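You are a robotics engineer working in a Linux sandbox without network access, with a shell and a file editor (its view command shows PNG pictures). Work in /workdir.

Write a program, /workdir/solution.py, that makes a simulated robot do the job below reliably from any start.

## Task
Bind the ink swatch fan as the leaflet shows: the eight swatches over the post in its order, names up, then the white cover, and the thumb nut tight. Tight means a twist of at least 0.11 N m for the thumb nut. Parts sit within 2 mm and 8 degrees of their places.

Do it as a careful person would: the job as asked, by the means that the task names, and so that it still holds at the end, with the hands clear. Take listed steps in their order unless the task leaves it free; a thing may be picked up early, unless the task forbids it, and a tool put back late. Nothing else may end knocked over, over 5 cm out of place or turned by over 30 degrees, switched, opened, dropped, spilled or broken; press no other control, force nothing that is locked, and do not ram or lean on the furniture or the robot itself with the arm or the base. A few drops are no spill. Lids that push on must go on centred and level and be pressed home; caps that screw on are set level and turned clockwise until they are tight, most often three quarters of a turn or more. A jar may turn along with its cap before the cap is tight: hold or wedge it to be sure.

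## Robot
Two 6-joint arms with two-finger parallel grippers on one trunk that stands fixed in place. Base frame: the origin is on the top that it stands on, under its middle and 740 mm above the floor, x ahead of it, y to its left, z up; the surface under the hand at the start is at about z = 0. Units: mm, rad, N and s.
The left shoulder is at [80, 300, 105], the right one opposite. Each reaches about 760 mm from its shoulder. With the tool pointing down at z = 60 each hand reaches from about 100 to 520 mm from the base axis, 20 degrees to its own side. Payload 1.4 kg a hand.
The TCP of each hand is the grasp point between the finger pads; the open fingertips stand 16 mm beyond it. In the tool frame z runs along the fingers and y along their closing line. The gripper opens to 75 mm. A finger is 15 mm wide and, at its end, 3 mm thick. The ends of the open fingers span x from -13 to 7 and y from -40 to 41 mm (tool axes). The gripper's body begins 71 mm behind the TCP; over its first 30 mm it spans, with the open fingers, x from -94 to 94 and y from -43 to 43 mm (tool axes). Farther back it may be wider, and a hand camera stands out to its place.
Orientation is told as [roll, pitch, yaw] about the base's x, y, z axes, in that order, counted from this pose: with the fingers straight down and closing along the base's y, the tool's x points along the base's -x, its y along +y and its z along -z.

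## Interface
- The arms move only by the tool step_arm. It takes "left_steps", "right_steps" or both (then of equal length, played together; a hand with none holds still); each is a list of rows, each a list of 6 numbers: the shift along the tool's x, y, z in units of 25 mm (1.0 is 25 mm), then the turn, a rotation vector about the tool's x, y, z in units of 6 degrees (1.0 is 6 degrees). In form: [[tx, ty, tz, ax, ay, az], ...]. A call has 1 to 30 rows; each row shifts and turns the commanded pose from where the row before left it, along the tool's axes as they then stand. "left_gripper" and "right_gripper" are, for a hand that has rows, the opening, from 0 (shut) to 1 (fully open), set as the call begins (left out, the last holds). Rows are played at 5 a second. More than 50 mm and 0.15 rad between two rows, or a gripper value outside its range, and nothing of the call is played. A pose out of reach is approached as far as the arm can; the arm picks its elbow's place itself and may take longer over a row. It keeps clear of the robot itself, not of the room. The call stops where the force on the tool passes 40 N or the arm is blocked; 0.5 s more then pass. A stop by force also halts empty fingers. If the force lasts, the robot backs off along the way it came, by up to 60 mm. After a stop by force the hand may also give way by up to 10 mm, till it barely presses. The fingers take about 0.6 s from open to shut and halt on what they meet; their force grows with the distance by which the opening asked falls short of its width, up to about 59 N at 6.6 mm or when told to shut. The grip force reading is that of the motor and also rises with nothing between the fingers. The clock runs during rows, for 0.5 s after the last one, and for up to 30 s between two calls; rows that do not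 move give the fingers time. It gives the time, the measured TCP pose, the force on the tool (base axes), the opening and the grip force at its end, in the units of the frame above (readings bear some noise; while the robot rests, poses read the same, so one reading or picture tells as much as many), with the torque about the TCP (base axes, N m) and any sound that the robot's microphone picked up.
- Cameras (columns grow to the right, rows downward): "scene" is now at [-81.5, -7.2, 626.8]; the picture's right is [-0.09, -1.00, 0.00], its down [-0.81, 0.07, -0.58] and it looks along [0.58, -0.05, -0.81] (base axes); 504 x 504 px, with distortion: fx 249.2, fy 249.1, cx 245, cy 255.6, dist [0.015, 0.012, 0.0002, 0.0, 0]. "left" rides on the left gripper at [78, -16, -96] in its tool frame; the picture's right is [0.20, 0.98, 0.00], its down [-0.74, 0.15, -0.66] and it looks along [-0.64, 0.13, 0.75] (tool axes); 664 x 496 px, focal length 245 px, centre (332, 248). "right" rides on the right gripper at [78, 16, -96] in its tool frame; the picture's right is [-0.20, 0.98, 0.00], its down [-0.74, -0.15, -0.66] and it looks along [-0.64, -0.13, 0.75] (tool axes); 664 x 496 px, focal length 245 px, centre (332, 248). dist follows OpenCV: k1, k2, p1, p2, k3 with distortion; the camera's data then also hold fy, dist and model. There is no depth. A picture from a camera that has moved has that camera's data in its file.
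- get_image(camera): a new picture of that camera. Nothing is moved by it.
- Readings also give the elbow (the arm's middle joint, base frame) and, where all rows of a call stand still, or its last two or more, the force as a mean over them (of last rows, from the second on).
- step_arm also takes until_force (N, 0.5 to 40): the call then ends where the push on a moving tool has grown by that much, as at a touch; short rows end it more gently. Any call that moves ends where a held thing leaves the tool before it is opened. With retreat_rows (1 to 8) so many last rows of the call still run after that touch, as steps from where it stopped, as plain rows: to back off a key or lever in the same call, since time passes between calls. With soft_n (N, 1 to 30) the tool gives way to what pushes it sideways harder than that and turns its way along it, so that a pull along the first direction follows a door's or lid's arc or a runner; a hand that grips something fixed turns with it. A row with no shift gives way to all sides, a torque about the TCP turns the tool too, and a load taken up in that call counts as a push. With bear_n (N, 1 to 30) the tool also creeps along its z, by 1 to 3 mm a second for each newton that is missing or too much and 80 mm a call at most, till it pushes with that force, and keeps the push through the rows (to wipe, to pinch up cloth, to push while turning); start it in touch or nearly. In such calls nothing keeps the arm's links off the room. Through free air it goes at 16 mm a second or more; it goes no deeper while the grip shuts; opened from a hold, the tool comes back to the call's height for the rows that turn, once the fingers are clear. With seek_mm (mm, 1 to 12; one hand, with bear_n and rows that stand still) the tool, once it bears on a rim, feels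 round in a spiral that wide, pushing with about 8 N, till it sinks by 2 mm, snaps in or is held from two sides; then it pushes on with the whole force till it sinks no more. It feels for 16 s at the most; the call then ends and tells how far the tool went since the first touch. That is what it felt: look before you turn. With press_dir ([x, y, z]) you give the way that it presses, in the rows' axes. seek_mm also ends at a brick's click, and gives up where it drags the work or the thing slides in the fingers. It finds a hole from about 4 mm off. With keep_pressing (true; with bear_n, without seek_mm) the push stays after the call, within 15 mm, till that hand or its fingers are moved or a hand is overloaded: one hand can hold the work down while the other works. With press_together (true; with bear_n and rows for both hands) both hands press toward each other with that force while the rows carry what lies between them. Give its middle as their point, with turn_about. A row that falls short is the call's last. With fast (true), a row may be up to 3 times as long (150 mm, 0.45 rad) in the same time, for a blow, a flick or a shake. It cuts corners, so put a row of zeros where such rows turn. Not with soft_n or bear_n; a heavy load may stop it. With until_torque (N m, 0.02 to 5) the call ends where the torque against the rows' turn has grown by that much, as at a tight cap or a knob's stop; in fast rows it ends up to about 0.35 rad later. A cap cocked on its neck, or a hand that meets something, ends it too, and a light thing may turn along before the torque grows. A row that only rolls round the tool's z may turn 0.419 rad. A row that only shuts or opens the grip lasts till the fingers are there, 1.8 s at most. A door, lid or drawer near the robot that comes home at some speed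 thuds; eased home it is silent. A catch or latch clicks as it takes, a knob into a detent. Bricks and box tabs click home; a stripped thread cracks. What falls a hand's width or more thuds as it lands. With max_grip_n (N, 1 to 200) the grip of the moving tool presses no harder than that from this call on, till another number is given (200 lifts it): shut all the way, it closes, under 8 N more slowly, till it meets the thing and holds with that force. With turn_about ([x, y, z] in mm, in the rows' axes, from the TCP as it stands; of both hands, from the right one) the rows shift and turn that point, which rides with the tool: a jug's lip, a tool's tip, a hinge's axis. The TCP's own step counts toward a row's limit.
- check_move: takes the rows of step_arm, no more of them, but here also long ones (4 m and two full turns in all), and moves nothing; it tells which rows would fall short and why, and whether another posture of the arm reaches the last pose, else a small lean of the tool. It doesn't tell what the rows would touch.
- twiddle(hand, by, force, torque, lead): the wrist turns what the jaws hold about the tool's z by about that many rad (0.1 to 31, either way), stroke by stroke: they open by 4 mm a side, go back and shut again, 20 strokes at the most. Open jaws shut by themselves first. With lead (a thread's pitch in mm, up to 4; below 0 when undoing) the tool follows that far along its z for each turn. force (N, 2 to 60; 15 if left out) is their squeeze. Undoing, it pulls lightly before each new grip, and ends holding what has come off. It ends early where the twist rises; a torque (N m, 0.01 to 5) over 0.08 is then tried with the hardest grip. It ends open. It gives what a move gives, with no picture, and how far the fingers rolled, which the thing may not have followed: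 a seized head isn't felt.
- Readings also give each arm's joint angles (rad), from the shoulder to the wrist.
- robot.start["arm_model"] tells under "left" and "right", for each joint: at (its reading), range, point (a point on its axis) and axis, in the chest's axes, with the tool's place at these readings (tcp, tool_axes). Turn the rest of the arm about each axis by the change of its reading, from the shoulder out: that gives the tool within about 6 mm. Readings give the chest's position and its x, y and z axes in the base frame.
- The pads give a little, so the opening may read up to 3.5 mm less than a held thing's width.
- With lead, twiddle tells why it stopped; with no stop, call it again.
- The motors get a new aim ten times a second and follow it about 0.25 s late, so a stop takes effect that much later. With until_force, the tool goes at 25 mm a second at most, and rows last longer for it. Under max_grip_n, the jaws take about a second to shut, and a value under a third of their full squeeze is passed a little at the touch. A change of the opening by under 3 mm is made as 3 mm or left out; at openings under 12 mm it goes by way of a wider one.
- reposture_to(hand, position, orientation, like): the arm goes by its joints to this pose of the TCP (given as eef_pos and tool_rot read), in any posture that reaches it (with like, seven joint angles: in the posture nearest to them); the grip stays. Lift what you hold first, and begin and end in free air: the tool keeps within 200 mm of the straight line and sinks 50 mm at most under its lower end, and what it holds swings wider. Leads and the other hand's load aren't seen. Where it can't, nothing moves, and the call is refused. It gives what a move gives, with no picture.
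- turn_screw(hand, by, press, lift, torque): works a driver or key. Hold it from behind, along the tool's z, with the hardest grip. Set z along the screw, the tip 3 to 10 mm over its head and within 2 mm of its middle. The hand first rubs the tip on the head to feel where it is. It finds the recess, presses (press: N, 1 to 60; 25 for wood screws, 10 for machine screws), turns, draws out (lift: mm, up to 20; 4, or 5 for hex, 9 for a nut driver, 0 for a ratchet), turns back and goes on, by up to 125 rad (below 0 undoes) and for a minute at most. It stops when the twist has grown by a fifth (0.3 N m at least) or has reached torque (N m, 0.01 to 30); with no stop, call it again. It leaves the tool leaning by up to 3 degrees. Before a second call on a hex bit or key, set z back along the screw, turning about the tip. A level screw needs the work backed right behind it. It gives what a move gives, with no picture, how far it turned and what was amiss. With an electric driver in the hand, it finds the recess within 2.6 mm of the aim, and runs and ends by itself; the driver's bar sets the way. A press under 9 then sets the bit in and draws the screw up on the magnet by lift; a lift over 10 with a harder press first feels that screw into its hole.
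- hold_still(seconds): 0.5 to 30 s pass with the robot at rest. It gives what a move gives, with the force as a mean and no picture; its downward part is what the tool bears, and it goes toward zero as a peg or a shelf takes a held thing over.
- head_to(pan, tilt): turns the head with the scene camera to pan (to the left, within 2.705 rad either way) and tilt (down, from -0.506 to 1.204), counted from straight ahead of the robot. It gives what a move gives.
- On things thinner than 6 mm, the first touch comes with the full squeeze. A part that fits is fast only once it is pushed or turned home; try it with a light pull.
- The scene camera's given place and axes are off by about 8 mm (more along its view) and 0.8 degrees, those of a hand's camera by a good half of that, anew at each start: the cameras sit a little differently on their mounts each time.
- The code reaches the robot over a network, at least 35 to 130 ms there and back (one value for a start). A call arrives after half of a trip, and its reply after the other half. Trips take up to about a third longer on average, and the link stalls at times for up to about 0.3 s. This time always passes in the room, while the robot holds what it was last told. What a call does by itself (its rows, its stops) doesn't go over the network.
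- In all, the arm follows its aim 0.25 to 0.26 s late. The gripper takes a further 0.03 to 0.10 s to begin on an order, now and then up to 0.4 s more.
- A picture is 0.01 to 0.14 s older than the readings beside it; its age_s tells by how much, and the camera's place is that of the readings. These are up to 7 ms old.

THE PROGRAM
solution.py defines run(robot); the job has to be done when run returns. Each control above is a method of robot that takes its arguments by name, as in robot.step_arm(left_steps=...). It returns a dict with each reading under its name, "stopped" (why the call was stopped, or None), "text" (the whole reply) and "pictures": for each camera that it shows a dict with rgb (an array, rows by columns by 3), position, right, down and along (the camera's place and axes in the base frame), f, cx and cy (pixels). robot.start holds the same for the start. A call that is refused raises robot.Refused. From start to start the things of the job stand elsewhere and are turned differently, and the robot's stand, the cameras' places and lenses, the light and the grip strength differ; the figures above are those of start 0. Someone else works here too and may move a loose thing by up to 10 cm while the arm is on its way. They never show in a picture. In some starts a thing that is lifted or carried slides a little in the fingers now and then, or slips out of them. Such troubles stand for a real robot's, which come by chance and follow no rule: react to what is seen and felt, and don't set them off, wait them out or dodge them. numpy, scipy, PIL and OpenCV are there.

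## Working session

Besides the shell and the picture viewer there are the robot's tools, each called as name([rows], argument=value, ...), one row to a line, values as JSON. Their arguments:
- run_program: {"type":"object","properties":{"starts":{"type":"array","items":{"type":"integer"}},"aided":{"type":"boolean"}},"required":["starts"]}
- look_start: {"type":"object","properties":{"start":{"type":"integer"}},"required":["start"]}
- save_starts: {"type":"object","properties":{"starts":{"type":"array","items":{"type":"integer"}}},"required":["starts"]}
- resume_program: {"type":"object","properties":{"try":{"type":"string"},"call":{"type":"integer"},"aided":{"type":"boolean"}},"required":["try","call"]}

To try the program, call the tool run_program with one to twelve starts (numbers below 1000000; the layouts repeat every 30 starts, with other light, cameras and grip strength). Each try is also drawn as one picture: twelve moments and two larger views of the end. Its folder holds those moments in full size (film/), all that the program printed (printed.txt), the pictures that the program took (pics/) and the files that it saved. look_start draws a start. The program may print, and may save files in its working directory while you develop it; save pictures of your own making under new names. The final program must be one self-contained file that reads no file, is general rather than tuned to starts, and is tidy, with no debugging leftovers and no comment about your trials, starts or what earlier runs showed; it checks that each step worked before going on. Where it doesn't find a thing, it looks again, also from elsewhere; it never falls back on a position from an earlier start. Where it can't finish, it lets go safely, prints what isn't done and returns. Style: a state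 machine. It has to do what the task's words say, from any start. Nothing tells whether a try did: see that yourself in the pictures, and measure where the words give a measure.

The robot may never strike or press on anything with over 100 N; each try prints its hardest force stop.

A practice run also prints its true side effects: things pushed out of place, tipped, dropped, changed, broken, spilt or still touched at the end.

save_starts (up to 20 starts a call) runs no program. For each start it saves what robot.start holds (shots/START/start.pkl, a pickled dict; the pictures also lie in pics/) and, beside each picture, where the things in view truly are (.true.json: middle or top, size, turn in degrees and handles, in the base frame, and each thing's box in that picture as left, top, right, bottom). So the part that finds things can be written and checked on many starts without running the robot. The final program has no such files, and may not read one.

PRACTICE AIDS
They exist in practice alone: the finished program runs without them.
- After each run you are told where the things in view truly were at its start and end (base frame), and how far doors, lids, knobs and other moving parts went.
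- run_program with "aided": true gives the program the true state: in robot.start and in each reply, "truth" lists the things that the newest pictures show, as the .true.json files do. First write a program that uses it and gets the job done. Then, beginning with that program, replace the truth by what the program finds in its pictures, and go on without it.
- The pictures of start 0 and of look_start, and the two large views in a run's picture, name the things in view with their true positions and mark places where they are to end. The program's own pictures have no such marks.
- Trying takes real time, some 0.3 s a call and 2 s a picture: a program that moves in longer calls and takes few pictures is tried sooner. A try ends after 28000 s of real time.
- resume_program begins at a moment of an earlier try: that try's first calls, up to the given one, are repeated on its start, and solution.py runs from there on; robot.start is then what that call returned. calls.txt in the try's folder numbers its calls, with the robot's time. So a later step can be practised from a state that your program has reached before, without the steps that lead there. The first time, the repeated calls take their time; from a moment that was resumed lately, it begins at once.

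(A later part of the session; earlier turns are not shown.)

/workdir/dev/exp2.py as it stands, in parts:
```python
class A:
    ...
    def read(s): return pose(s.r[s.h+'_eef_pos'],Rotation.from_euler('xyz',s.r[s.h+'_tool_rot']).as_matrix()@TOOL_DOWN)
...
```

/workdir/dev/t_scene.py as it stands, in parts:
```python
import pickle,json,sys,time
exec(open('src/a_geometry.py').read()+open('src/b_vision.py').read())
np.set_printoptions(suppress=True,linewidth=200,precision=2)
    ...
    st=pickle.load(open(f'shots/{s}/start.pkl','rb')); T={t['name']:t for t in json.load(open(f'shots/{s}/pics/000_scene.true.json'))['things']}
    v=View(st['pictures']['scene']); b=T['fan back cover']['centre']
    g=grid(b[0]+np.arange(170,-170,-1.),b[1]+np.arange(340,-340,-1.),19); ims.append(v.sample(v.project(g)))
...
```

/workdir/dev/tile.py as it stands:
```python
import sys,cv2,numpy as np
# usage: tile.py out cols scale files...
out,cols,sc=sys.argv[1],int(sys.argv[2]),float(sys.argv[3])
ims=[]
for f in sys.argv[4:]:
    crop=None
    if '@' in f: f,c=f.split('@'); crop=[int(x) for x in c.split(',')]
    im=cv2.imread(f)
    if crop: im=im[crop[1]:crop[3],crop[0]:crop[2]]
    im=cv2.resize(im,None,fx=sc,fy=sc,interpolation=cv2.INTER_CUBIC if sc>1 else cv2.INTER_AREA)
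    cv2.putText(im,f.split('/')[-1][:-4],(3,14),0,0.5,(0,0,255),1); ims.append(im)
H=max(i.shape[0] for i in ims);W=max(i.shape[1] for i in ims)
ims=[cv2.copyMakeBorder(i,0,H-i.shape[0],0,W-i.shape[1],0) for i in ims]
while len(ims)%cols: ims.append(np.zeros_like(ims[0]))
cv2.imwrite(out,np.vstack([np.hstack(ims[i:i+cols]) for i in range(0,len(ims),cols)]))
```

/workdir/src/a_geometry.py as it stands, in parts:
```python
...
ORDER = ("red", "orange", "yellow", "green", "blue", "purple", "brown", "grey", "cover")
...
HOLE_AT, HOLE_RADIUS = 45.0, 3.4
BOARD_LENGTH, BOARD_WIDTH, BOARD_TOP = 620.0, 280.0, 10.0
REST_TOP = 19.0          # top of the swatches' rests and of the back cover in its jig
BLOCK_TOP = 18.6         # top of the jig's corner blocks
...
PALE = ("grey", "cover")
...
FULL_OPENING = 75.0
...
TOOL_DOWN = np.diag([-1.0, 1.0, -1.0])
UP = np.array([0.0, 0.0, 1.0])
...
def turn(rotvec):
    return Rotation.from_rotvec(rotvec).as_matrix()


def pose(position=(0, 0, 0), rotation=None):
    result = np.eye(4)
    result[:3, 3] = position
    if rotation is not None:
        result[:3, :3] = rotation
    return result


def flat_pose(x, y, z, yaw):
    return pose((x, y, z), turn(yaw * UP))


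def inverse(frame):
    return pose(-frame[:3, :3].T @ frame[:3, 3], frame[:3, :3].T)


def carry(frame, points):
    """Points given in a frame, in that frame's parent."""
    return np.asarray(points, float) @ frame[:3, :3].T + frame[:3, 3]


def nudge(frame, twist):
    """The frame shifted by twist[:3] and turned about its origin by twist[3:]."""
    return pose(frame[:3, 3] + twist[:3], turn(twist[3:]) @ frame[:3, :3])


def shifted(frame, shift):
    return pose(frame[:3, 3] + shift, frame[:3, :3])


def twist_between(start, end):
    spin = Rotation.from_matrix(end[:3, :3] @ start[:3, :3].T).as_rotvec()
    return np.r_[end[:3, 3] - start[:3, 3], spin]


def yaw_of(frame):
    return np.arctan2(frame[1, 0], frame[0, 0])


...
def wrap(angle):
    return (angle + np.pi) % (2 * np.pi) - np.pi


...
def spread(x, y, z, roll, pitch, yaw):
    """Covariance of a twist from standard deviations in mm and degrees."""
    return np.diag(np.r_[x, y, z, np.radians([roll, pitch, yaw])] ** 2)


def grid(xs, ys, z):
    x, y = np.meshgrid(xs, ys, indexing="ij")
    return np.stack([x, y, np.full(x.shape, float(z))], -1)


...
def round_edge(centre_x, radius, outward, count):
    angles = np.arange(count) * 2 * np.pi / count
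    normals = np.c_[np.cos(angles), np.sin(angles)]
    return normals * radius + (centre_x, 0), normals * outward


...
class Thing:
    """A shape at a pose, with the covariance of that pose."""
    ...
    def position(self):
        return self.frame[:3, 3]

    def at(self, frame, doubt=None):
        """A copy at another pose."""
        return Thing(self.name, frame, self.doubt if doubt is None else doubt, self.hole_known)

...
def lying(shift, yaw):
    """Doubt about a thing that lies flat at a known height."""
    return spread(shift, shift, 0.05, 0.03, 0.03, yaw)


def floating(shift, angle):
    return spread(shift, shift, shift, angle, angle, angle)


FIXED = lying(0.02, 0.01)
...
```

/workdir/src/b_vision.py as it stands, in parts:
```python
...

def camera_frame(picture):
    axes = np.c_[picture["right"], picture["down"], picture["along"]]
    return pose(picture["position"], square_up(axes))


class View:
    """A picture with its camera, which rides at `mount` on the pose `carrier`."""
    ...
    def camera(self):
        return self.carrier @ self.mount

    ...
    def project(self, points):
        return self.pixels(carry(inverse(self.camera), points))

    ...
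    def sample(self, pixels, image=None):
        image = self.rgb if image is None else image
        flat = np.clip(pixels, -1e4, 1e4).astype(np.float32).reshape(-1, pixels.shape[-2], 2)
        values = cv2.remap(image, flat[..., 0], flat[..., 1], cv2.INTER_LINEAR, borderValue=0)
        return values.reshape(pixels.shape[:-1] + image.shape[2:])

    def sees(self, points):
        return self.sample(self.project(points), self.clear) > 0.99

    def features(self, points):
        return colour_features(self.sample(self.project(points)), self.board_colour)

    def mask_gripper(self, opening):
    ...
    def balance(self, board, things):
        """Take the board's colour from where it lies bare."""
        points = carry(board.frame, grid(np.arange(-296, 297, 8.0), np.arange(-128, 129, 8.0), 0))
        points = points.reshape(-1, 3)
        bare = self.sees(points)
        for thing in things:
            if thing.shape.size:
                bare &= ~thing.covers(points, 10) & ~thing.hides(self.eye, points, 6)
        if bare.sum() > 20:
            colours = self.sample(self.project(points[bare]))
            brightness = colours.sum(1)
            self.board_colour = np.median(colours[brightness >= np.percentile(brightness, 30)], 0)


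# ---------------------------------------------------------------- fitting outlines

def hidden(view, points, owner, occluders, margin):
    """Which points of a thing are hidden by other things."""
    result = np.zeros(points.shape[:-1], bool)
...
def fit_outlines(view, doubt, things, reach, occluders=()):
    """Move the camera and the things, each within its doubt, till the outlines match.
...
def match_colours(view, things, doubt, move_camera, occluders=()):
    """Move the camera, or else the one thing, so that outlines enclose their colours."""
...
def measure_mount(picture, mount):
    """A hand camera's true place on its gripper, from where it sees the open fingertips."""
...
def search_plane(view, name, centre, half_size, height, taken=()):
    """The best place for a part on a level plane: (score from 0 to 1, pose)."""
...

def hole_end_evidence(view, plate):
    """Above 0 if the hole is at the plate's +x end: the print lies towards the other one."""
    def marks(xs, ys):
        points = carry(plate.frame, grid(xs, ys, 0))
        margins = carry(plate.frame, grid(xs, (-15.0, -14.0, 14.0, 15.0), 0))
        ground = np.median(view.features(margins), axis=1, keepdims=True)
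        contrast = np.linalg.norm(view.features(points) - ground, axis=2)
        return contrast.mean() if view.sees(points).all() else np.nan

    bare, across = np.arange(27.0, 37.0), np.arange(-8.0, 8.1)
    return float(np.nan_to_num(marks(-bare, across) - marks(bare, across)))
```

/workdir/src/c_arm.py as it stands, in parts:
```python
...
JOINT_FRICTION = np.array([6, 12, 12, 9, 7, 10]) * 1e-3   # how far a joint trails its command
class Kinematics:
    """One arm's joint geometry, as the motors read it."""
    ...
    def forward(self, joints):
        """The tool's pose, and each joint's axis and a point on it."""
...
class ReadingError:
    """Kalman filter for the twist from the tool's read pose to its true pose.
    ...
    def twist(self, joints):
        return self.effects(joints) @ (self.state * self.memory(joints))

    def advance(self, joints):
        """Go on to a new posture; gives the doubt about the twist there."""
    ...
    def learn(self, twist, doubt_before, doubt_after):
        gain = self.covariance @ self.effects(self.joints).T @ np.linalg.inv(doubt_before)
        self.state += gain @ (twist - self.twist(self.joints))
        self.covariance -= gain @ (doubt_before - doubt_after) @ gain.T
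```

View /workdir/view/t.png

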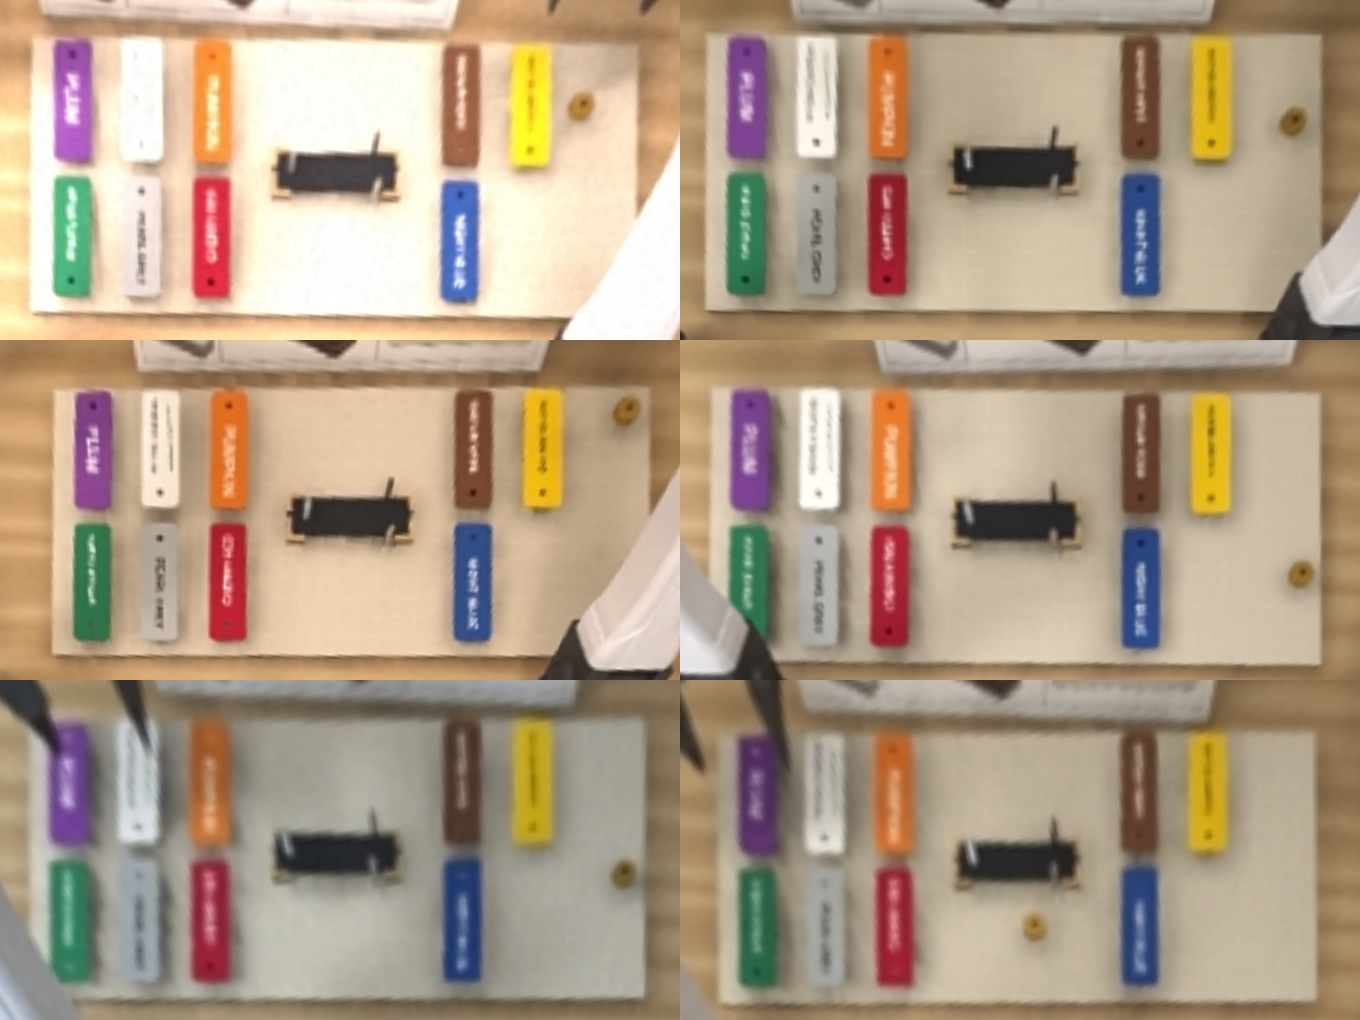

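```bash
cd /workdir; python3 - <<'E'
b=open('src/b_vision.py').read()
i,j=b.index('        if bare.sum() > 20:'),b.index('# ---------------------------------------------------------------- fitting')
b=b[:i]+'''        if bare.sum() > 20:
            colours = self.sample(self.project(points[bare]))
            self.board_colour = lit_colour(colours)
            unclipped = colours[colours.max(1) < 250]
            if self.board_colour.max() >= 250 and len(unclipped) > 20:
                hue = lit_colour(unclipped)
                self.board_colour = hue * (self.board_colour / hue).max()


'''+b[j:]
b=b.replace('''def camera_frame(''','''def lit_colour(colours):
    brightness = colours.sum(1)
    return np.median(colours[brightness >= np.percentile(brightness, 30)], 0)


def camera_frame(''')
i=b.index('def hole_end_evidence')
b=b[:i]+'''def hole_evidence(view, plate, occluders):
    """How much more the plate's +x end shows a hole than its other end; None if one is unseen."""
    def contrast(x):
        disc, ring = (carry(plate.frame, np.pad(round_edge(x, radius, 1, 16)[0], ((0, 0), (0, 1))))
                      for radius in (1.7, 5.5))
        points = np.r_[disc, ring]
        if not (view.sees(points) & ~hidden(view, points, plate, occluders, 1)).all():
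            return None
        ground = np.median(view.features(ring), 0)
        return np.percentile(np.linalg.norm(view.features(disc) - ground, axis=1), 25)

    return contrast(HOLE_AT), contrast(-HOLE_AT)
'''
open('src/b_vision.py','w').write(b)
E
cat >> src/c_arm.py <<'E'


class Arm:
    """One arm with its camera. Poses given to it and by it are true poses of the tool."""

    def __init__(self, robot, side):
        self.robot, self.side, self.reply = robot, side, robot.start
        self.kinematics = Kinematics(robot.start["arm_model"][side],
                                     np.array(robot.start["chest position"]))
        self.command = self.read_pose
        self.lag = np.zeros(6)      # of the joints behind their command, friction aside
        self.error = ReadingError(self.kinematics, self.joints)
        self.mount = None
        self.held = None            # a Thing in the tool frame

    def reading(self, name):
        return self.reply[f"{self.side}_{name}"]

    @property
    def read_pose(self):
        spin = Rotation.from_euler("xyz", self.reading("tool_rot")).as_matrix()
        return pose(self.reading("eef_pos"), spin @ TOOL_DOWN)

    @property
    def joints(self):
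        return self.kinematics.solve(self.read_pose)[0]

    @property
    def tool(self):
        return nudge(self.read_pose, self.error.twist(self.joints))

    @property
    def opening(self):
        return self.reading("width")

    @property
    def load(self):
        """What the hand holds, in the base frame."""
        return self.held.at(self.tool @ self.held.frame)

    def solve(self, tool):
        """Joint angles that bring the tool to a pose, and their margin."""
        joints, _ = self.kinematics.solve(tool)
        return self.kinematics.solve(nudge(tool, -self.error.twist(joints)))

    def posture(self, joints):
        return self.kinematics.forward(joints)[0]

    def play(self, frames, opening=None, **options):
        """Command the read poses, one for each row."""
        rows = []
        for frame in frames:
            step = inverse(self.command) @ frame
            spin = Rotation.from_matrix(step[:3, :3]).as_rotvec(degrees=True)
            rows.append(np.r_[step[:3, 3] / 25, spin / 6].tolist())
            self.command = frame
        if opening is not None:
            options[f"{self.side}_gripper"] = opening / FULL_OPENING
        for first in range(0, len(rows), 30):
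            self.reply = self.robot.step_arm(**{f"{self.side}_steps": rows[first:first + 30]}, **options)
            if self.reply["stopped"]:
                self.command = self.posture(self.joints + self.lag)
                return False
        return True

    def path(self, start, end, step):
        """Poses on the straight line between two postures, turned as the joints would turn them."""
        first, last = self.posture(start), self.posture(end)
        count = 1 + int(max(np.linalg.norm(last[:3, 3] - first[:3, 3]) / step,
                            np.linalg.norm((end - start)[[0, 4, 5]]) / 0.1,
                            np.linalg.norm(twist_between(first, last)[3:]) / 0.1))
        return [pose(first[:3, 3] + share * (last[:3, 3] - first[:3, 3]),
                     self.posture(start + share * (end - start))[:3, :3])
                for share in np.arange(1, count + 1) / count]

    def friction(self, tool):
        """How far the joints trail their command while the tool sinks."""
        low, high = (self.kinematics.solve(shifted(tool, dz * UP))[0] for dz in (-5, 5))
        return JOINT_FRICTION * np.r_[1, np.sign(low - high)[1:4], 1, 1]

    def move(self, *tools, step=25.0, **options):
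        """Go through the poses in straight lines."""
        joints, frames = self.kinematics.solve(self.command)[0], []
        for tool in tools:
            target = self.solve(tool)[0] + self.lag
            frames += self.path(joints, target, step)
            joints = target
        return self.play(frames, **options)

    def arrive(self, *tools, step=25.0, back_off=2.0, **options):
        """Go through the poses, and reach the last with every joint coming from the same side.

        So the joints' friction and play are the same each time, and the lag can be learned.
        """
        friction = self.friction(tools[-1])
        targets = [self.solve(tool)[0] + self.lag for tool in tools]
        end = targets[-1] + friction
        targets[-1] = targets[-1] - back_off * friction if back_off else end
        joints, frames = self.kinematics.solve(self.command)[0], []
        for target in targets:
            frames += self.path(joints, target, step)
            joints = target
        if back_off:
            frames += [self.posture(joints + share * (end - joints)) for share in (0, 0.5, 0.75, 0.9, 1)]
        return self.play(frames, **options)

    def learn_lag(self):
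        lag = self.kinematics.solve(self.command)[0] - self.joints - self.friction(self.tool)
        self.lag = lag

    def grip(self, opening, rows=3, **options):
        return self.play([self.command] * rows, opening, **options)

    def view(self):
        """A new picture, from where the camera is thought to be."""
        picture = self.robot.get_image(camera=self.side)["pictures"][self.side]
        if self.mount is None:
            self.mount = measure_mount(picture, inverse(self.read_pose) @ camera_frame(picture))
        view = View(picture, self.tool, self.mount)
        view.mask_gripper(self.opening)
        return view
E
cat > src/d_table.py <<'E'


# ---------------------------------------------------------------- what is on the table

PARTS = ORDER + ("nut",)
ROUGHLY = spread(6, 6, 6, 1.5, 1.5, 4)     # a part that only the scene camera has seen
CLOSELY = spread(0.8, 0.8, 0.3, 0.2, 0.2, 0.6)


class Table:
    """The board with its jig, the parts that lie loose and those that are bound."""

    def __init__(self, jig):
        self.place_jig(jig)
        self.loose, self.bound, self.rests = {}, [], []

    def place_jig(self, jig):
        self.jig = flat_pose(*jig[:2, 3], REST_TOP, yaw_of(jig))
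        self.board = Thing("board", shifted(self.jig, (BOARD_TOP - REST_TOP) * UP), FIXED)
        self.blocks = Thing("blocks", shifted(self.jig, (BLOCK_TOP - REST_TOP) * UP), FIXED)
        self.back = Thing("back", self.jig, lying(0.2, 0.1))

    @property
    def top(self):
        """The uppermost plate in the jig."""
        return self.bound[-1] if self.bound else self.back

    def solids(self):
        return [self.back, *self.bound, *self.loose.values()]

    def landmarks(self):
        return [self.board, self.blocks, self.top, *self.loose.values()]

    def find(self, view, name, doubt):
        """Search a picture for a part; keeps it if its colour and outline match."""
        others = [thing for thing in self.solids() if thing.name != name]
        score, frame = search_plane(view, name, self.jig[:2, 3], (230, 400), REST_TOP + 2, others)
        thing = Thing(name, frame, doubt)
        _, matches = fit_outlines(view, FIXED, [thing], 3, others)
        found = score > 0.35 and matches[name][1] > 0.5
        if found:
            self.loose[name] = thing.at(thing.frame, ROUGHLY)
        return found, score, matches[name][1]

    def observe(self, arm):
        """Take a hand picture; fit the arm's error and the things in view to it."""
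        view = arm.view()
        doubt = arm.error.advance(arm.joints)
        view.carrier = arm.tool
        occluders = self.solids() + ([arm.load] if arm.held else [])
        view.balance(self.board, occluders)
        near = [thing for thing in self.landmarks()
                if view.sees(carry(thing.frame, thing.shape.points)).sum() > 10]
        fits = []
        for coarse in (False, True):
            view.carrier, things = arm.tool, [thing.at(thing.frame) for thing in near]
            if coarse:
                match_colours(view, [t for t in things if t.shape.size], doubt + floating(3, 0.7), True, occluders)
            remaining, matches = fit_outlines(view, doubt, things, 8, occluders)
            count = sum(count for count, _ in matches.values())
            share = count / max(sum(count / max(share, 0.01) for count, share in matches.values()), 1)
            fits.append((count, share, view.carrier, things, remaining, matches))
            if share > 0.7:
                break
        count, share, view.carrier, things, remaining, matches = max(fits, key=lambda fit: fit[0])
        view.quality, view.matches, view.innovation, view.tries = (count, share), matches, twist_between(arm.tool, view.carrier), len(fits)
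        view.things = things
        if count < 50 or share < 0.5:
            return view
        arm.error.learn(twist_between(arm.read_pose, view.carrier), doubt, remaining)
        for seen, thing in zip(things, near):
            count, share = matches[thing.name]
            if thing.doubt is not FIXED and count > 25 and share > 0.6:
                thing.frame = seen.frame
                if thing.name in self.loose and count > 50:
                    thing.doubt = CLOSELY
        return view


def survey(picture):
    """Map the table from a scene picture; None if the jig isn't in it."""
    view = View(picture)
    ahead = grid(np.arange(260.0, 380.0, 8), np.arange(-100.0, 100.0, 8), BOARD_TOP).reshape(-1, 3)
    view.board_colour = lit_colour(view.sample(view.project(ahead)))
    score, frame = search_plane(view, "back", (320, 0), (180, 260), REST_TOP)
    if score < 0.3:
        return None
    back = Thing("back", frame, lying(3, 3))
    fit_outlines(view, FIXED, [back], 2)
    table = Table(back.frame)
    view.balance(table.board, [back])
    table.log = [table.find(view, name, lying(3, 3)) for name in sorted(PARTS, key=lambda name: name in PALE)]
    things = [table.board.at(table.board.frame, lying(4, 2)), back,
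              *(thing.at(thing.frame, lying(5, 3)) for thing in table.loose.values())]
    _, table.m = fit_outlines(view, spread(0.02, 0.02, 12, 0.6, 0.6, 0.01), things, 5, things)
    table.place_jig(pose(things[0].position, things[0].frame[:3, :3]))
    table.loose = {thing.name: thing.at(thing.frame, spread(2, 2, 1, 0.5, 0.5, 1.5)) for thing in things[2:]}
    table.backfit = back
    return table
E
cat > dev/load.py <<'E'
import pickle,json,sys,time,glob
exec(''.join(open(f).read() for f in sorted(glob.glob('/workdir/src/*.py'))))
np.set_printoptions(suppress=True,linewidth=220,precision=2)
def short(n): return n.replace(' swatch','').replace('fan front ','').replace('thumb ','').replace('fan back cover','back')
def truth(s): return {short(t['name']):t for t in json.load(open(f'/workdir/shots/{s}/pics/000_scene.true.json'))['things']}
def start(s): return pickle.load(open(f'/workdir/shots/{s}/start.pkl','rb'))
def tw(t): return np.r_[t[:3],np.degrees(t[3:])]
def overlay(view,things,sc=2,rows=340):
    im=view.rgb*(0.6+0.4*view.clear[...,None]); im=cv2.resize(im[:rows],None,fx=sc,fy=sc,interpolation=cv2.INTER_CUBIC).clip(0,255).astype(np.uint8).copy()
    for t in things:
        for p in view.project(carry(t.frame,t.shape.points)):
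            if np.abs(p).max()<2000: cv2.circle(im,tuple(((p+.5)*sc-.5).round().astype(int)),1,(0,255,255),-1)
    return im[...,::-1]
E
cat > dev/t_survey.py <<'E'
exec(open('dev/load.py').read())
for s in range(30):
    T=truth(s); t0=time.time(); tb=survey(start(s)['pictures']['scene'])
    off=tb.jig[:2,3]-T['back']['centre'][:2]; yaw=np.degrees(wrap(2*(yaw_of(tb.jig)-np.pi/2))/2); R=turn(-np.radians(yaw)*UP)[:2,:2]
    e={n:np.linalg.norm(R@(t.position[:2]-tb.jig[:2,3])-np.array(T[n]['centre'][:2])+T['back']['centre'][:2]) for n,t in tb.loose.items()}
    print(s,off.round(0),round(yaw,1),'back',(tb.backfit.position-tb.jig[:3,3])[:2].round(1),'missing',[n for n in PARTS if n not in e],'maxerr',max(e,key=e.get),round(max(e.values()),1),'minscore',round(min(l[1] for l in tb.log),2),'minshare',round(min(l[2] for l in tb.log),2),'board',np.round(tb.m['board'],2),round(time.time()-t0,1))
E
python3 dev/t_survey.py
```

```text
0 [-3.  5.] -0.6 back [-0.1 -1.9] missing ['cover'] maxerr brown 1.9 minscore 0.3 minshare 0.54 board [234.     0.82] 2.1
1 [6. 7.] -0.1 back [-1.4 -0.3] missing [] maxerr brown 2.9 minscore 0.7 minshare 0.9 board [260.    0.9] 2.2
2 [-2. -1.] 0.2 back [0.1 0. ] missing [] maxerr brown 2.3 minscore 0.61 minshare 0.86 board [224.     0.79] 2.3
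3 [  9. -12.] -0.3 back [0.4 0.2] missing [] maxerr cover 2.4 minscore 0.65 minshare 0.79 board [242.    0.9] 2.2
4 [11. -7.] 0.1 back [-1.6  1. ] missing [] maxerr green 3.2 minscore 0.64 minshare 0.82 board [262.     0.95] 2.2
5 [7. 0.] 0.9 back [-1.5  0.9] missing [] maxerr purple 2.9 minscore 0.5 minshare 0.78 board [256.     0.89] 2.2
6 [  6. -10.] 0.1 back [-0.1  1.9] missing [] maxerr purple 4.3 minscore 0.54 minshare 0.76 board [223.     0.78] 2.1
7 [ 7. -2.] 0.3 back [-1.4 -0.2] missing [] maxerr blue 3.1 minscore 0.58 minshare 0.88 board [270.     0.98] 2.1
8 [7. 8.] -1.1 back [-1.5 -1.8] missing [] maxerr nut 4.3 minscore 0.68 minshare 0.83 board [270.     0.94] 2.1
9 [ 7. -7.] -0.1 back [-1.7  1.2] missing [] maxerr nut 3.9 minscore 0.65 minshare 0.81 board [275.     0.96] 2.1
10 [7. 9.] 0.6 back [-1.6  0.9] missing [] maxerr purple 3.3 minscore 0.69 minshare 0.79 board [258.    0.9] 2.1
11 [ -4. -12.] -0.6 back [-0.7  1.1] missing [] maxerr purple 5.4 minscore 0.59 minshare 0.77 board [177.     0.61] 2.2
12 [ -2. -11.] -0.9 back [ 0.3 -0.6] missing [] maxerr cover 3.6 minscore 0.67 minshare 0.85 board [261.     0.98] 2.2
13 [5. 6.] 0.1 back [-1.5 -0.7] missing [] maxerr brown 3.0 minscore 0.67 minshare 0.85 board [268.     0.93] 2.2
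14 [15. -1.] -0.2 back [-2.   1.1] missing [] maxerr brown 3.3 minscore 0.56 minshare 0.9 board [265.     0.92] 2.2
15 [14.  2.] 0.2 back [-0.9 -0.6] missing [] maxerr nut 8.2 minscore 0.59 minshare 0.68 board [239.    0.9] 2.1
16 [-1.  5.] 0.0 back [-2.5  0. ] missing [] maxerr green 3.6 minscore 0.54 minshare 0.76 board [242.     0.88] 2.2
17 [-0. -5.] -0.5 back [-1.3 -0.6] missing [] maxerr brown 4.9 minscore 0.58 minshare 0.82 board [160.     0.56] 2.1
18 [ -0. -11.] 1.1 back [-0.8  1.3] missing [] maxerr nut 5.4 minscore 0.63 minshare 0.56 board [263.     0.98] 2.1
19 [ 7. -2.] 0.0 back [-2.3 -0.2] missing [] maxerr nut 3.1 minscore 0.63 minshare 0.79 board [263.     0.93] 2.2
20 [ 5. 10.] -0.1 back [ 0.2 -0.9] missing [] maxerr cover 3.2 minscore 0.66 minshare 0.84 board [259.     0.98] 2.1
21 [-9. -1.] -0.4 back [ 0.4 -1.8] missing [] maxerr nut 3.2 minscore 0.67 minshare 0.93 board [246.     0.89] 2.2
22 [ 9. -7.] -0.1 back [-1.1  0.9] missing [] maxerr nut 2.9 minscore 0.6 minshare 0.69 board [228.     0.91] 2.2
23 [-9.  3.] -0.4 back [0.4 0.5] missing [] maxerr brown 2.1 minscore 0.6 minshare 0.84 board [239.     0.87] 2.3
24 [  7. -23.] -0.2 back [-0.   3.4] missing [] maxerr grey 3.4 minscore 0.66 minshare 0.83 board [248.     0.86] 2.2
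25 [-6.  5.] -0.2 back [-1.6 -0.7] missing [] maxerr brown 3.5 minscore 0.64 minshare 0.76 board [225.     0.78] 2.2
26 [ 2. -0.] 0.7 back [-0.7  1.2] missing [] maxerr brown 2.1 minscore 0.63 minshare 0.84 board [276.     0.96] 2.1
27 [14.  5.] -0.6 back [-1.7 -0.8] missing [] maxerr green 4.2 minscore 0.62 minshare 0.76 board [245.     0.93] 2.2
28 [-4.  2.] 0.3 back [-3.5  0.6] missing [] maxerr purple 5.9 minscore 0.48 minshare 0.86 board [247.     0.86] 2.1
29 [ 7. -2.] 0.1 back [-0.2  0.3] missing [] maxerr cover 2.1 minscore 0.67 minshare 0.71 board [239.     0.87] 2.1
```

```bash
cd /workdir; cat > dev/t_obs.py <<'E'
exec(open('dev/load.py').read())
s=int(sys.argv[1])
st,L=pickle.load(open(f'runs/004_start{s}/log.pkl','rb'))
class Fake:
    start=st
    def get_image(self,camera): return self.pic
rb=Fake(); arms={h:Arm(rb,h) for h in('left','right')}; tb=survey(st['pictures']['scene']); k=0
import os; os.makedirs('view/o',exist_ok=True)
for e in L:
    if e[0]=='move': arms[e[1]].reply=e[2]
    elif e[1]!='scene':
        rb.pic=e[2]; a=arms[e[1]]; t0=time.time(); v=tb.observe(a)
        print(k,e[1][0],a.read_pose[:3,3].round(),'innov',tw(v.innovation).round(1),'n',v.tries,np.round(v.quality,2),' '.join(f'{n[:3]}{c}/{s:.1f}' for n,(c,s) in v.matches.items()),round(time.time()-t0,2))
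        cv2.imwrite(f'view/o/{k}.png',overlay(v,v.things,1)); k+=1
T=truth(s)
for n,t in tb.loose.items(): print(n,carry(inverse(tb.jig),t.position).round(1),round(np.degrees(yaw_of(t.frame)-yaw_of(tb.jig)),1),end='; ')
E
python3 dev/t_obs.py 0
```

```text
0 l [330. 112. 113.] innov [-3.6  0.2  2.3 -3.2 -1.9 -1.8] n 2 [525.    0.9] boa74/0.9 blo59/0.9 bac45/0.6 red52/0.9 ora71/1.0 gre72/0.9 pur85/1.0 gre67/1.0 0.62
1 l [252. 109. 109.] innov [-1.8 -1.4 -0.   0.1  0.2  0.1] n 1 [748.     0.95] boa85/0.9 blo114/0.9 bac85/0.9 red85/1.0 ora60/1.0 gre83/1.0 pur74/1.0 bro60/0.9 gre102/0.9 0.09
2 l [319. 105.  81.] innov [-0.9 -1.   1.2  0.1  0.2 -0.4] n 1 [815.     0.86] boa84/1.0 blo73/0.7 bac67/0.7 red78/0.9 ora95/1.0 yel77/0.9 gre44/0.8 blu39/0.8 pur97/1.0 bro59/1.0 nut37/0.6 gre65/0.9 0.11
3 l [322. 104.  80.] innov [-0.7  1.1  1.1 -0.2 -0.2 -0.1] n 1 [523.     0.95] boa80/1.0 blo17/0.8 red46/0.8 ora104/0.9 gre75/1.0 pur96/0.9 gre105/1.0 0.08
4 l [300.  37.  82.] innov [-0.5 -0.5 -1.7  0.4  0.1  0.3] n 1 [675.     0.92] boa54/0.9 blo85/0.9 bac69/0.8 red82/0.9 ora105/1.0 gre81/0.9 pur37/1.0 bro73/0.9 gre89/0.9 0.09
5 l [301.  36.  77.] innov [-1.8 -2.2 -2.   0.4  0.1  0.3] n 1 [463.     0.89] boa35/0.9 blo71/0.7 bac89/0.9 red101/0.9 ora110/1.0 gre57/0.9 0.07
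6 l [318. -27.  92.] innov [-0.8  0.   2.   0.1 -0.1 -0.5] n 1 [624.     0.88] boa109/1.0 blo71/0.6 bac91/0.9 red28/1.0 ora59/1.0 yel89/0.9 blu66/1.0 bro65/1.0 nut46/0.7 0.09
7 l [320. -69.  83.] innov [ 0.4  0.2 -0.7  0.1 -0.   0.1] n 1 [492.     0.85] boa103/1.0 blo71/0.6 bac80/0.8 yel73/1.0 blu63/1.0 bro58/1.0 nut44/0.7 0.08
8 l [322. -69.  83.] innov [-1.3 -1.  -0.   0.   0.1 -0.2] n 1 [483.     0.84] boa102/1.0 blo62/0.5 bac80/0.8 yel72/1.0 blu62/1.0 bro58/1.0 nut47/0.8 0.08
9 l [324. -71.  83.] innov [-0.3 -0.5 -0.1 -0.1  0.  -0.1] n 1 [489.     0.84] boa104/1.0 blo67/0.5 bac80/0.8 yel71/1.0 blu64/1.0 bro59/1.0 nut44/0.7 0.08
10 l [327. -71.  83.] innov [-0.1  0.2 -0.2  0.  -0.   0. ] n 1 [507.     0.86] boa105/1.0 blo73/0.6 bac81/0.8 yel74/1.0 blu66/1.0 bro61/1.0 nut47/0.8 0.08
11 l [327. -72.  83.] innov [ 0.5  0.3 -0.   0.  -0.   0.1] n 1 [507.     0.86] boa105/1.0 blo70/0.6 bac83/0.9 yel74/1.0 blu67/1.0 bro61/1.0 nut47/0.8 0.08
12 l [324. -70.  80.] innov [ 1.3  0.8 -0.3  0.1  0.   0.1] n 1 [485.     0.84] boa101/1.0 blo66/0.5 bac79/0.8 yel73/1.0 blu59/1.0 bro60/1.0 nut47/0.8 0.08
13 l [321. -69.  76.] innov [ 0.4  0.1 -0.4  0.   0.  -0. ] n 1 [467.     0.82] boa101/1.0 blo63/0.5 bac81/0.8 yel69/0.9 blu50/0.8 bro57/1.0 nut46/0.7 0.08
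14 l [320. -67.  75.] innov [-0.4 -0.   0.1  0.1 -0.   0. ] n 1 [470.     0.83] boa99/1.0 blo68/0.6 bac81/0.8 yel70/1.0 blu51/0.8 bro57/1.0 nut44/0.7 0.08
15 l [320. -65.  75.] innov [-0.8 -0.4  0.   0.  -0.  -0.1] n 1 [473.     0.83] boa100/1.0 blo62/0.5 bac79/0.8 yel70/1.0 blu59/1.0 bro57/1.0 nut46/0.7 0.08
16 l [319. -62.  76.] innov [-0.9 -0.5 -0.2 -0.   0.  -0.1] n 1 [466.     0.82] boa100/1.0 blo61/0.5 bac80/0.8 yel70/1.0 blu52/0.8 bro56/1.0 nut47/0.8 0.07
17 l [318. -62.  75.] innov [ 0.2  0.4  0.2 -0.  -0.   0.1] n 1 [472.     0.83] boa99/1.0 blo62/0.5 bac84/0.9 yel71/1.0 blu54/0.9 bro56/1.0 nut46/0.7 0.08
18 l [320. -66.  80.] innov [ 1.   0.2  0.5 -0.1 -0.1  0.1] n 1 [481.     0.84] boa101/1.0 blo64/0.5 bac82/0.9 yel70/1.0 blu59/1.0 bro58/1.0 nut47/0.8 0.08
19 l [321. -69.  84.] innov [ 0.6  0.4  0.1 -0.   0.   0.1] n 1 [485.     0.84] boa104/1.0 blo59/0.5 bac81/0.8 yel72/1.0 blu63/1.0 bro59/1.0 nut47/0.8 0.08
20 l [322. -70.  87.] innov [ 0.1  0.2  0.   0.  -0.   0.1] n 1 [489.     0.84] boa104/1.0 blo62/0.5 bac81/0.8 yel72/1.0 blu64/1.0 bro59/1.0 nut47/0.8 0.07
21 l [321. -70.  91.] innov [ 0.4 -0.1  0.1 -0.  -0.  -0. ] n 1 [500.     0.85] boa106/1.0 blo65/0.5 bac83/0.9 yel71/0.9 blu67/1.0 bro60/1.0 nut48/0.8 0.07
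22 l [321. -70.  91.] innov [ 0.2 -0.1  0.   0.  -0.   0. ] n 1 [494.     0.84] boa106/1.0 blo62/0.5 bac79/0.8 yel72/1.0 blu68/1.0 bro60/1.0 nut47/0.8 0.07
23 l [322. -70.  86.] innov [-0.9 -0.4 -0.2  0.1  0.1 -0.1] n 1 [490.     0.84] boa104/1.0 blo65/0.5 bac82/0.9 yel70/0.9 blu64/1.0 bro59/1.0 nut46/0.7 0.07
24 l [321. -70.  83.] innov [-0.1  0.2 -0.5 -0.   0.  -0. ] n 1 [510.     0.83] boa107/1.0 blo56/0.5 bac79/0.8 yel88/0.9 blu70/1.0 bro63/1.0 nut47/0.8 0.06
25 l [320. -69.  82.] innov [-0.1  0.3  0.2 -0.  -0.   0. ] n 1 [532.     0.85] boa104/1.0 blo59/0.5 bac81/0.8 yel103/1.0 blu68/1.0 bro69/1.0 nut48/0.8 0.07
26 l [321. -70.  82.] innov [ 0.2  0.2 -0.   0.1 -0.   0.2] n 1 [522.     0.85] boa105/1.0 blo64/0.5 bac83/0.9 yel89/0.9 blu70/1.0 bro65/1.0 nut46/0.7 0.06
27 l [322. -70.  82.] innov [ 0.2 -0.1  0.2 -0.  -0.   0. ] n 1 [502.     0.85] boa105/1.0 blo65/0.5 bac79/0.8 yel80/1.0 blu64/1.0 bro61/1.0 nut48/0.8 0.06
28 l [321. -70.  75.] innov [-0.5 -0.1 -0.8  0.1  0.1 -0.1] n 1 [479.     0.84] boa103/1.0 blo59/0.5 bac85/0.9 yel73/1.0 blu55/1.0 bro59/1.0 nut45/0.7 0.06
29 l [319. -71.  84.] innov [-1.7 -1.5  0.4 -0.  -0.1 -0.2] n 1 [463.     0.82] boa101/1.0 blo56/0.5 bac80/0.8 yel65/0.9 blu63/1.0 bro54/1.0 nut44/0.7 0.06
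30 l [320. -69.  83.] innov [ 1.3  0.7 -0.6 -0.1  0.1  0.3] n 1 [475.     0.83] boa102/1.0 blo63/0.5 bac81/0.8 yel68/0.9 blu59/1.0 bro56/1.0 nut46/0.7 0.06
31 l [318. -71.  72.] innov [-1.5 -0.8 -0.2  0.1 -0.1 -0.3] n 1 [459.     0.82] boa98/1.0 blo60/0.5 bac82/0.9 yel61/0.9 blu61/1.0 bro52/1.0 nut45/0.7 0.06
32 l [317. -46.  92.] innov [-1.4 -0.5 -1.6 -0.   0.  -0.2] n 1 [475.     0.86] boa80/0.9 blo60/0.7 bac44/0.6 red38/0.8 ora108/1.0 blu85/1.0 bro60/0.9 0.06
33 r [ 330. -250.  109.] innov [-3.8 -1.5 -0.  -2.5  5.6 -1.7] n 2 [497.     0.92] boa76/1.0 blo79/0.9 bac76/0.9 ora9/0.9 yel104/0.9 blu81/1.0 bro65/0.8 nut7/1.0 0.52
34 r [ 291. -214.   80.] innov [ 1.4 -3.3 -0.8 -0.3  0.3 -0.2] n 1 [536.     0.93] boa69/0.9 blo92/0.9 bac87/0.9 ora42/0.9 yel47/1.0 blu110/1.0 bro89/0.9 0.06
35 r [ 291. -214.   80.] innov [-2.5 -2.3 -4.9  0.4  0.   0. ] n 1 [624.     0.89] boa92/1.0 blo72/1.0 bac44/0.8 red47/1.0 ora10/1.0 yel105/1.0 gre42/1.0 blu109/1.0 bro52/0.9 nut17/0.3 gre34/0.8 0.09
36 r [ 288. -214.   80.] innov [ 0.   1.4  2.2 -0.2  0.2  0.2] n 1 [431.     0.96] boa65/1.0 blo52/0.9 bac60/1.0 yel75/1.0 blu110/1.0 bro38/1.0 nut31/0.8 0.06
37 r [ 390. -336.   80.] innov [ 0.9  6.   1.4  0.5 -0.5  0.1] n 2 [342.     0.94] boa69/1.0 blo26/0.9 yel82/1.0 blu14/1.0 bro104/0.9 nut47/0.8 0.23
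38 r [ 401. -336.   49.] innov [-0.2 -0.4  0.   0.1  0.  -0.1] n 1 [279.     0.91] boa52/1.0 yel81/1.0 bro104/0.9 nut42/0.7 0.04
39 r [ 382. -336.   53.] innov [ 0.5  2.6 -9.4  0.   0.3  0.3] n 2 [279.     0.94] boa53/1.0 yel82/1.0 bro90/0.9 nut54/0.9 0.18
40 r [223. -61. 133.] innov [ 2.9 -2.9 -5.4 -0.2  0.1 -0.7] n 2 [609.     0.79] boa70/0.9 blo51/0.8 bac60/0.8 red104/0.9 ora81/0.7 gre98/0.9 pur66/0.6 gre79/0.7 0.34
41 l [222.  47. 127.] innov [-0.6  0.2  1.5 -0.1 -0.   0.2] n 1 [861.     0.81] boa120/0.9 blo98/0.9 bac43/0.8 red101/0.9 ora110/1.0 yel64/0.6 gre99/1.0 blu60/0.6 bro41/0.5 nut48/0.8 gre77/1.0 0.1
42 l [223.  47. 127.] innov [-0.2  0.3 -0.  -0.   0.  -0. ] n 1 [890.     0.81] boa132/0.9 blo64/0.9 bac67/0.9 red101/0.9 ora109/1.0 yel62/0.6 gre103/0.9 blu62/0.7 pur26/1.0 bro44/0.4 nut51/0.8 gre69/1.0 0.1
43 l [222.  47. 127.] innov [-0.  -0.1 -0.1  0.1  0.  -0. ] n 1 [932.     0.82] boa151/0.9 blo114/0.9 bac85/0.9 red73/1.0 yel62/0.6 gre105/1.0 blu64/0.7 pur86/1.0 bro42/0.4 nut49/0.8 gre101/0.9 0.1
44 r [223. -61. 133.] innov [-0.2  0.1 -0.2 -0.   0.   0. ] n 1 [604.     0.78] boa73/0.9 blo48/0.7 bac59/0.8 red104/0.9 ora87/0.8 gre88/0.8 pur65/0.6 gre80/0.7 0.07
red [125.2  68.4   1.3] -90.0; orange [125.1 -68.6   1.6] -90.1; yellow [-196.2  -68.     1.7] -89.7; green [266.1  68.4   1.6] -90.2; blue [-124.5   68.4    2.1] -90.1; purple [265.9 -68.7   1.8] -90.2; brown [-125.5  -68.     1.8] -89.9; nut [-250.3  -71.5    1.9] -89.4; grey [194.8  68.6   2.1] -90.1; 
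```

```bash
cd /workdir; python3 dev/t_obs.py 18 | cut -c1-110 | sed -n '1,8p;33,50p'; python3 dev/t_obs.py 15 | cut -c1-110 | sed -n '1,8p;33,50p'; python3 dev/tile.py view/t.png 2 4 view/o/13.png@250,50,450,290 runs/004_start15/p/13.png@250,50,450,290
```

```text
0 l [330. 159. 108.] innov [ -4.1 -10.8   1.2  -0.2   0.1   0.5] n 2 [739.     0.96] boa74/0.9 blo76/1.0 bac75
1 l [250. 160. 110.] innov [ 0.5 -2.2 -0.1  0.2  0.2  0.1] n 1 [708.     0.94] boa77/0.9 blo106/1.0 bac79/0.8 
2 l [368. 157.  82.] innov [-0.4  0.7 -0.2  0.2  0.1 -0.4] n 1 [964.     0.89] boa75/1.0 blo97/0.8 bac83/0.9 r
3 l [372. 155.  81.] innov [-1.2  0.8  0.7 -0.2  0.1  0. ] n 1 [570.     0.97] boa79/1.0 red42/0.8 ora110/1.0 
4 l [350.  86.  82.] innov [ 3.9  0.4 -1.7  0.5 -0.2  0.2] n 1 [743.     0.91] boa44/0.8 blo98/0.9 bac80/0.8 r
5 l [352.  85.  77.] innov [ 0.5 -0.  -0.8 -0.   0.7  0.2] n 1 [520.     0.92] boa30/0.8 blo55/0.9 bac69/0.9 r
6 l [370.  24.  92.] innov [ 1.9  1.5  0.1  0.3 -0.2 -0.2] n 1 [690.     0.86] boa90/1.0 blo68/0.6 bac83/0.9 r
7 l [371. -19.  82.] innov [ 0.9 -0.3 -0.5  0.  -0.  -0. ] n 1 [514.    0.8] boa98/1.0 blo71/0.6 bac68/0.7 ora
32 l [369.   2.  89.] innov [-0.6 -1.1 -1.   0.1  0.1 -0.1] n 1 [590.     0.88] boa74/1.0 blo69/0.8 bac40/0.5 
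33 r [ 330. -200.  107.] innov [ 1.5 -6.2  0.6  0.5 -4.9 -2.1] n 2 [649.     0.93] boa82/1.0 blo103/0.9 bac83/
34 r [ 338. -165.   83.] innov [-1.3  0.9 -0.3 -0.1 -0.1  0. ] n 1 [560.     0.92] boa71/1.0 blo80/0.9 bac85/0
35 r [ 341. -166.   78.] innov [-3.8 -1.3  3.4 -0.   0.6  0.1] n 1 [802.     0.89] boa97/1.0 blo64/0.9 bac43/0
36 r [ 339. -164.   80.] innov [ 1.   0.7 -0.5  0.1 -0.5  0.1] n 1 [434.     0.93] boa71/1.0 blo53/0.9 bac50/0
37 r [ 488. -284.   82.] innov [15.4  0.8 10.5  0.6 -3.   0.1] n 2 [212.     0.84] boa58/1.0 yel61/0.8 bro53/0
38 r [ 503. -283.   51.] innov [-14.9  -0.7 -10.5  -0.3   1.5   0. ] n 2 [190.     0.77] boa40/0.8 yel63/0.9 b
39 r [ 479. -286.   38.] innov [-3.5 -3.1  4.5  0.9  2.1  0.8] n 2 [198.     0.79] boa37/1.0 yel82/0.9 bro57/0
40 r [221. -61. 131.] innov [-10.3  -4.3   4.5  -0.6  -0.1  -0.1] n 1 [679.     0.81] boa47/0.8 blo36/0.6 bac5
41 l [218.  44. 126.] innov [ 1.3 -1.4  0.1  0.2  0.1  0.1] n 1 [669.     0.81] boa93/0.8 blo84/0.9 bac29/0.8 
42 l [218.  44. 127.] innov [-0.4  0.3 -0.1  0.  -0.1 -0. ] n 1 [680.     0.77] boa117/0.9 blo37/0.6 bac36/0.7
43 l [218.  44. 127.] innov [-0.2 -0.1 -0.1  0.  -0.   0. ] n 1 [770.     0.78] boa134/0.9 blo93/0.8 bac67/0.7
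44 r [221. -61. 131.] innov [-0.6  0.1  0.  -0.1  0.  -0.1] n 1 [704.     0.84] boa58/0.9 blo37/0.6 bac53/0.9 
red [124.6  68.    1.6] -90.1; orange [124.5 -68.5   1.9] -90.0; yellow [-196.2  -67.     1.9] -90.0; green [2
0 l [331. 260. 109.] innov [13.9  3.3  1.6  1.   1.1  1.8] n 2 [611.     0.93] boa68/1.0 blo57/0.9 bac39/0.7 r
1 l [251. 261. 110.] innov [ 0.2  0.3 -0.7  0.1 -0.1  0.1] n 1 [762.     0.96] boa93/1.0 blo81/1.0 bac75/0.9 r
2 l [318. 256.  81.] innov [-0.9  1.3 -0.8  0.2  0.1 -0. ] n 1 [912.     0.88] boa73/1.0 blo89/0.7 bac74/0.8 r
3 l [318. 254.  80.] innov [ 1.6 -1.6  0.6 -0.4 -0.1 -0.2] n 1 [581.     0.98] boa78/1.0 red51/0.9 ora110/1.0 
4 l [298. 186.  80.] innov [ 1.4  3.1 -0.1  0.4 -0.1  0.3] n 1 [744.     0.89] boa71/1.0 blo66/0.6 bac72/0.8 r
5 l [302. 184.  78.] innov [-0.4  1.6 -0.1  0.5 -0.1  0. ] n 1 [567.     0.95] boa40/1.0 blo53/0.9 bac70/1.0 r
6 l [318. 122.  90.] innov [-0.1  1.5 -0.9  0.3  0.2 -0.2] n 1 [611.     0.88] boa62/1.0 blo69/0.6 bac75/0.8 r
7 l [317.  82.  79.] innov [ 0.6  0.8 -0.5  0.1  0.   0.1] n 1 [466.     0.85] boa71/1.0 blo60/0.5 bac75/0.8 o
32 l [318. 104.  90.] innov [ 1.5 -1.5  0.6 -0.1 -0.3 -0.1] n 1 [646.     0.89] boa63/1.0 blo70/0.8 bac40/0.5 
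33 r [ 328. -102.  112.] innov [15.7  2.2  1.3 -0.2 -2.3  2.3] n 2 [497.     0.87] boa64/1.0 blo74/0.9 bac52/0
34 r [290. -66.  78.] innov [ 0.7 -1.4 -1.1 -0.3 -0.2 -0.2] n 1 [508.     0.92] boa52/1.0 blo82/0.9 bac72/0.8 
35 r [291. -67.  78.] innov [ 1.1 -1.1  0.6 -0.2  0.4  0.2] n 1 [691.     0.84] boa96/1.0 blo65/0.8 bac51/0.8 
36 r [292. -64.  82.] innov [-2.   1.3 -0.3 -0.1 -0.6  0.2] n 1 [455.     0.92] boa71/1.0 blo58/1.0 bac51/0.9 
37 r [ 467. -180.   84.] innov [ 2.7  3.4  2.3  0.5 -0.1 -0.1] n 2 [165.     0.75] boa51/1.0 yel48/0.8 bro41/0
38 r [ 478. -178.   60.] innov [-0.4  0.2  0.3  0.2  0.2  0.1] n 2 [143.    0.7] boa46/1.0 yel41/0.8 bro33/0.8
39 r [ 458. -182.   43.] innov [-3.6 -1.9  0.9  0.2  0.2  0.2] n 2 [140.     0.72] boa30/1.0 yel54/0.9 bro31/0
40 r [221. -61. 132.] innov [ 2.2 -1.9 -3.1 -0.2 -0.4 -0.3] n 1 [781.     0.76] boa84/0.9 blo89/0.8 bac81/0.8 
41 l [219.  39. 130.] innov [ 2.3  1.7 -2.2  0.5 -0.1  0.2] n 1 [893.     0.88] boa178/0.9 blo69/0.8 bac84/0.9
42 l [219.  39. 129.] innov [-0.3  0.4 -0.   0.1  0.  -0. ] n 1 [985.    0.9] boa170/0.9 blo21/1.0 bac43/1.0 r
43 l [220.  39. 129.] innov [-0.2  0.2  0.1  0.  -0.   0.1] n 1 [1176.      0.89] boa169/0.9 blo97/0.9 bac45/0
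44 r [221. -61. 132.] innov [-0.1 -0.  -0.2 -0.   0.   0. ] n 1 [777.     0.76] boa84/0.9 blo82/0.7 bac82/0.9 
red [125.3  68.    2. ] -90.1; orange [124.2 -67.2   2.6] -90.2; yellow [-195.6  -68.5    2. ] -89.9; green [2
```

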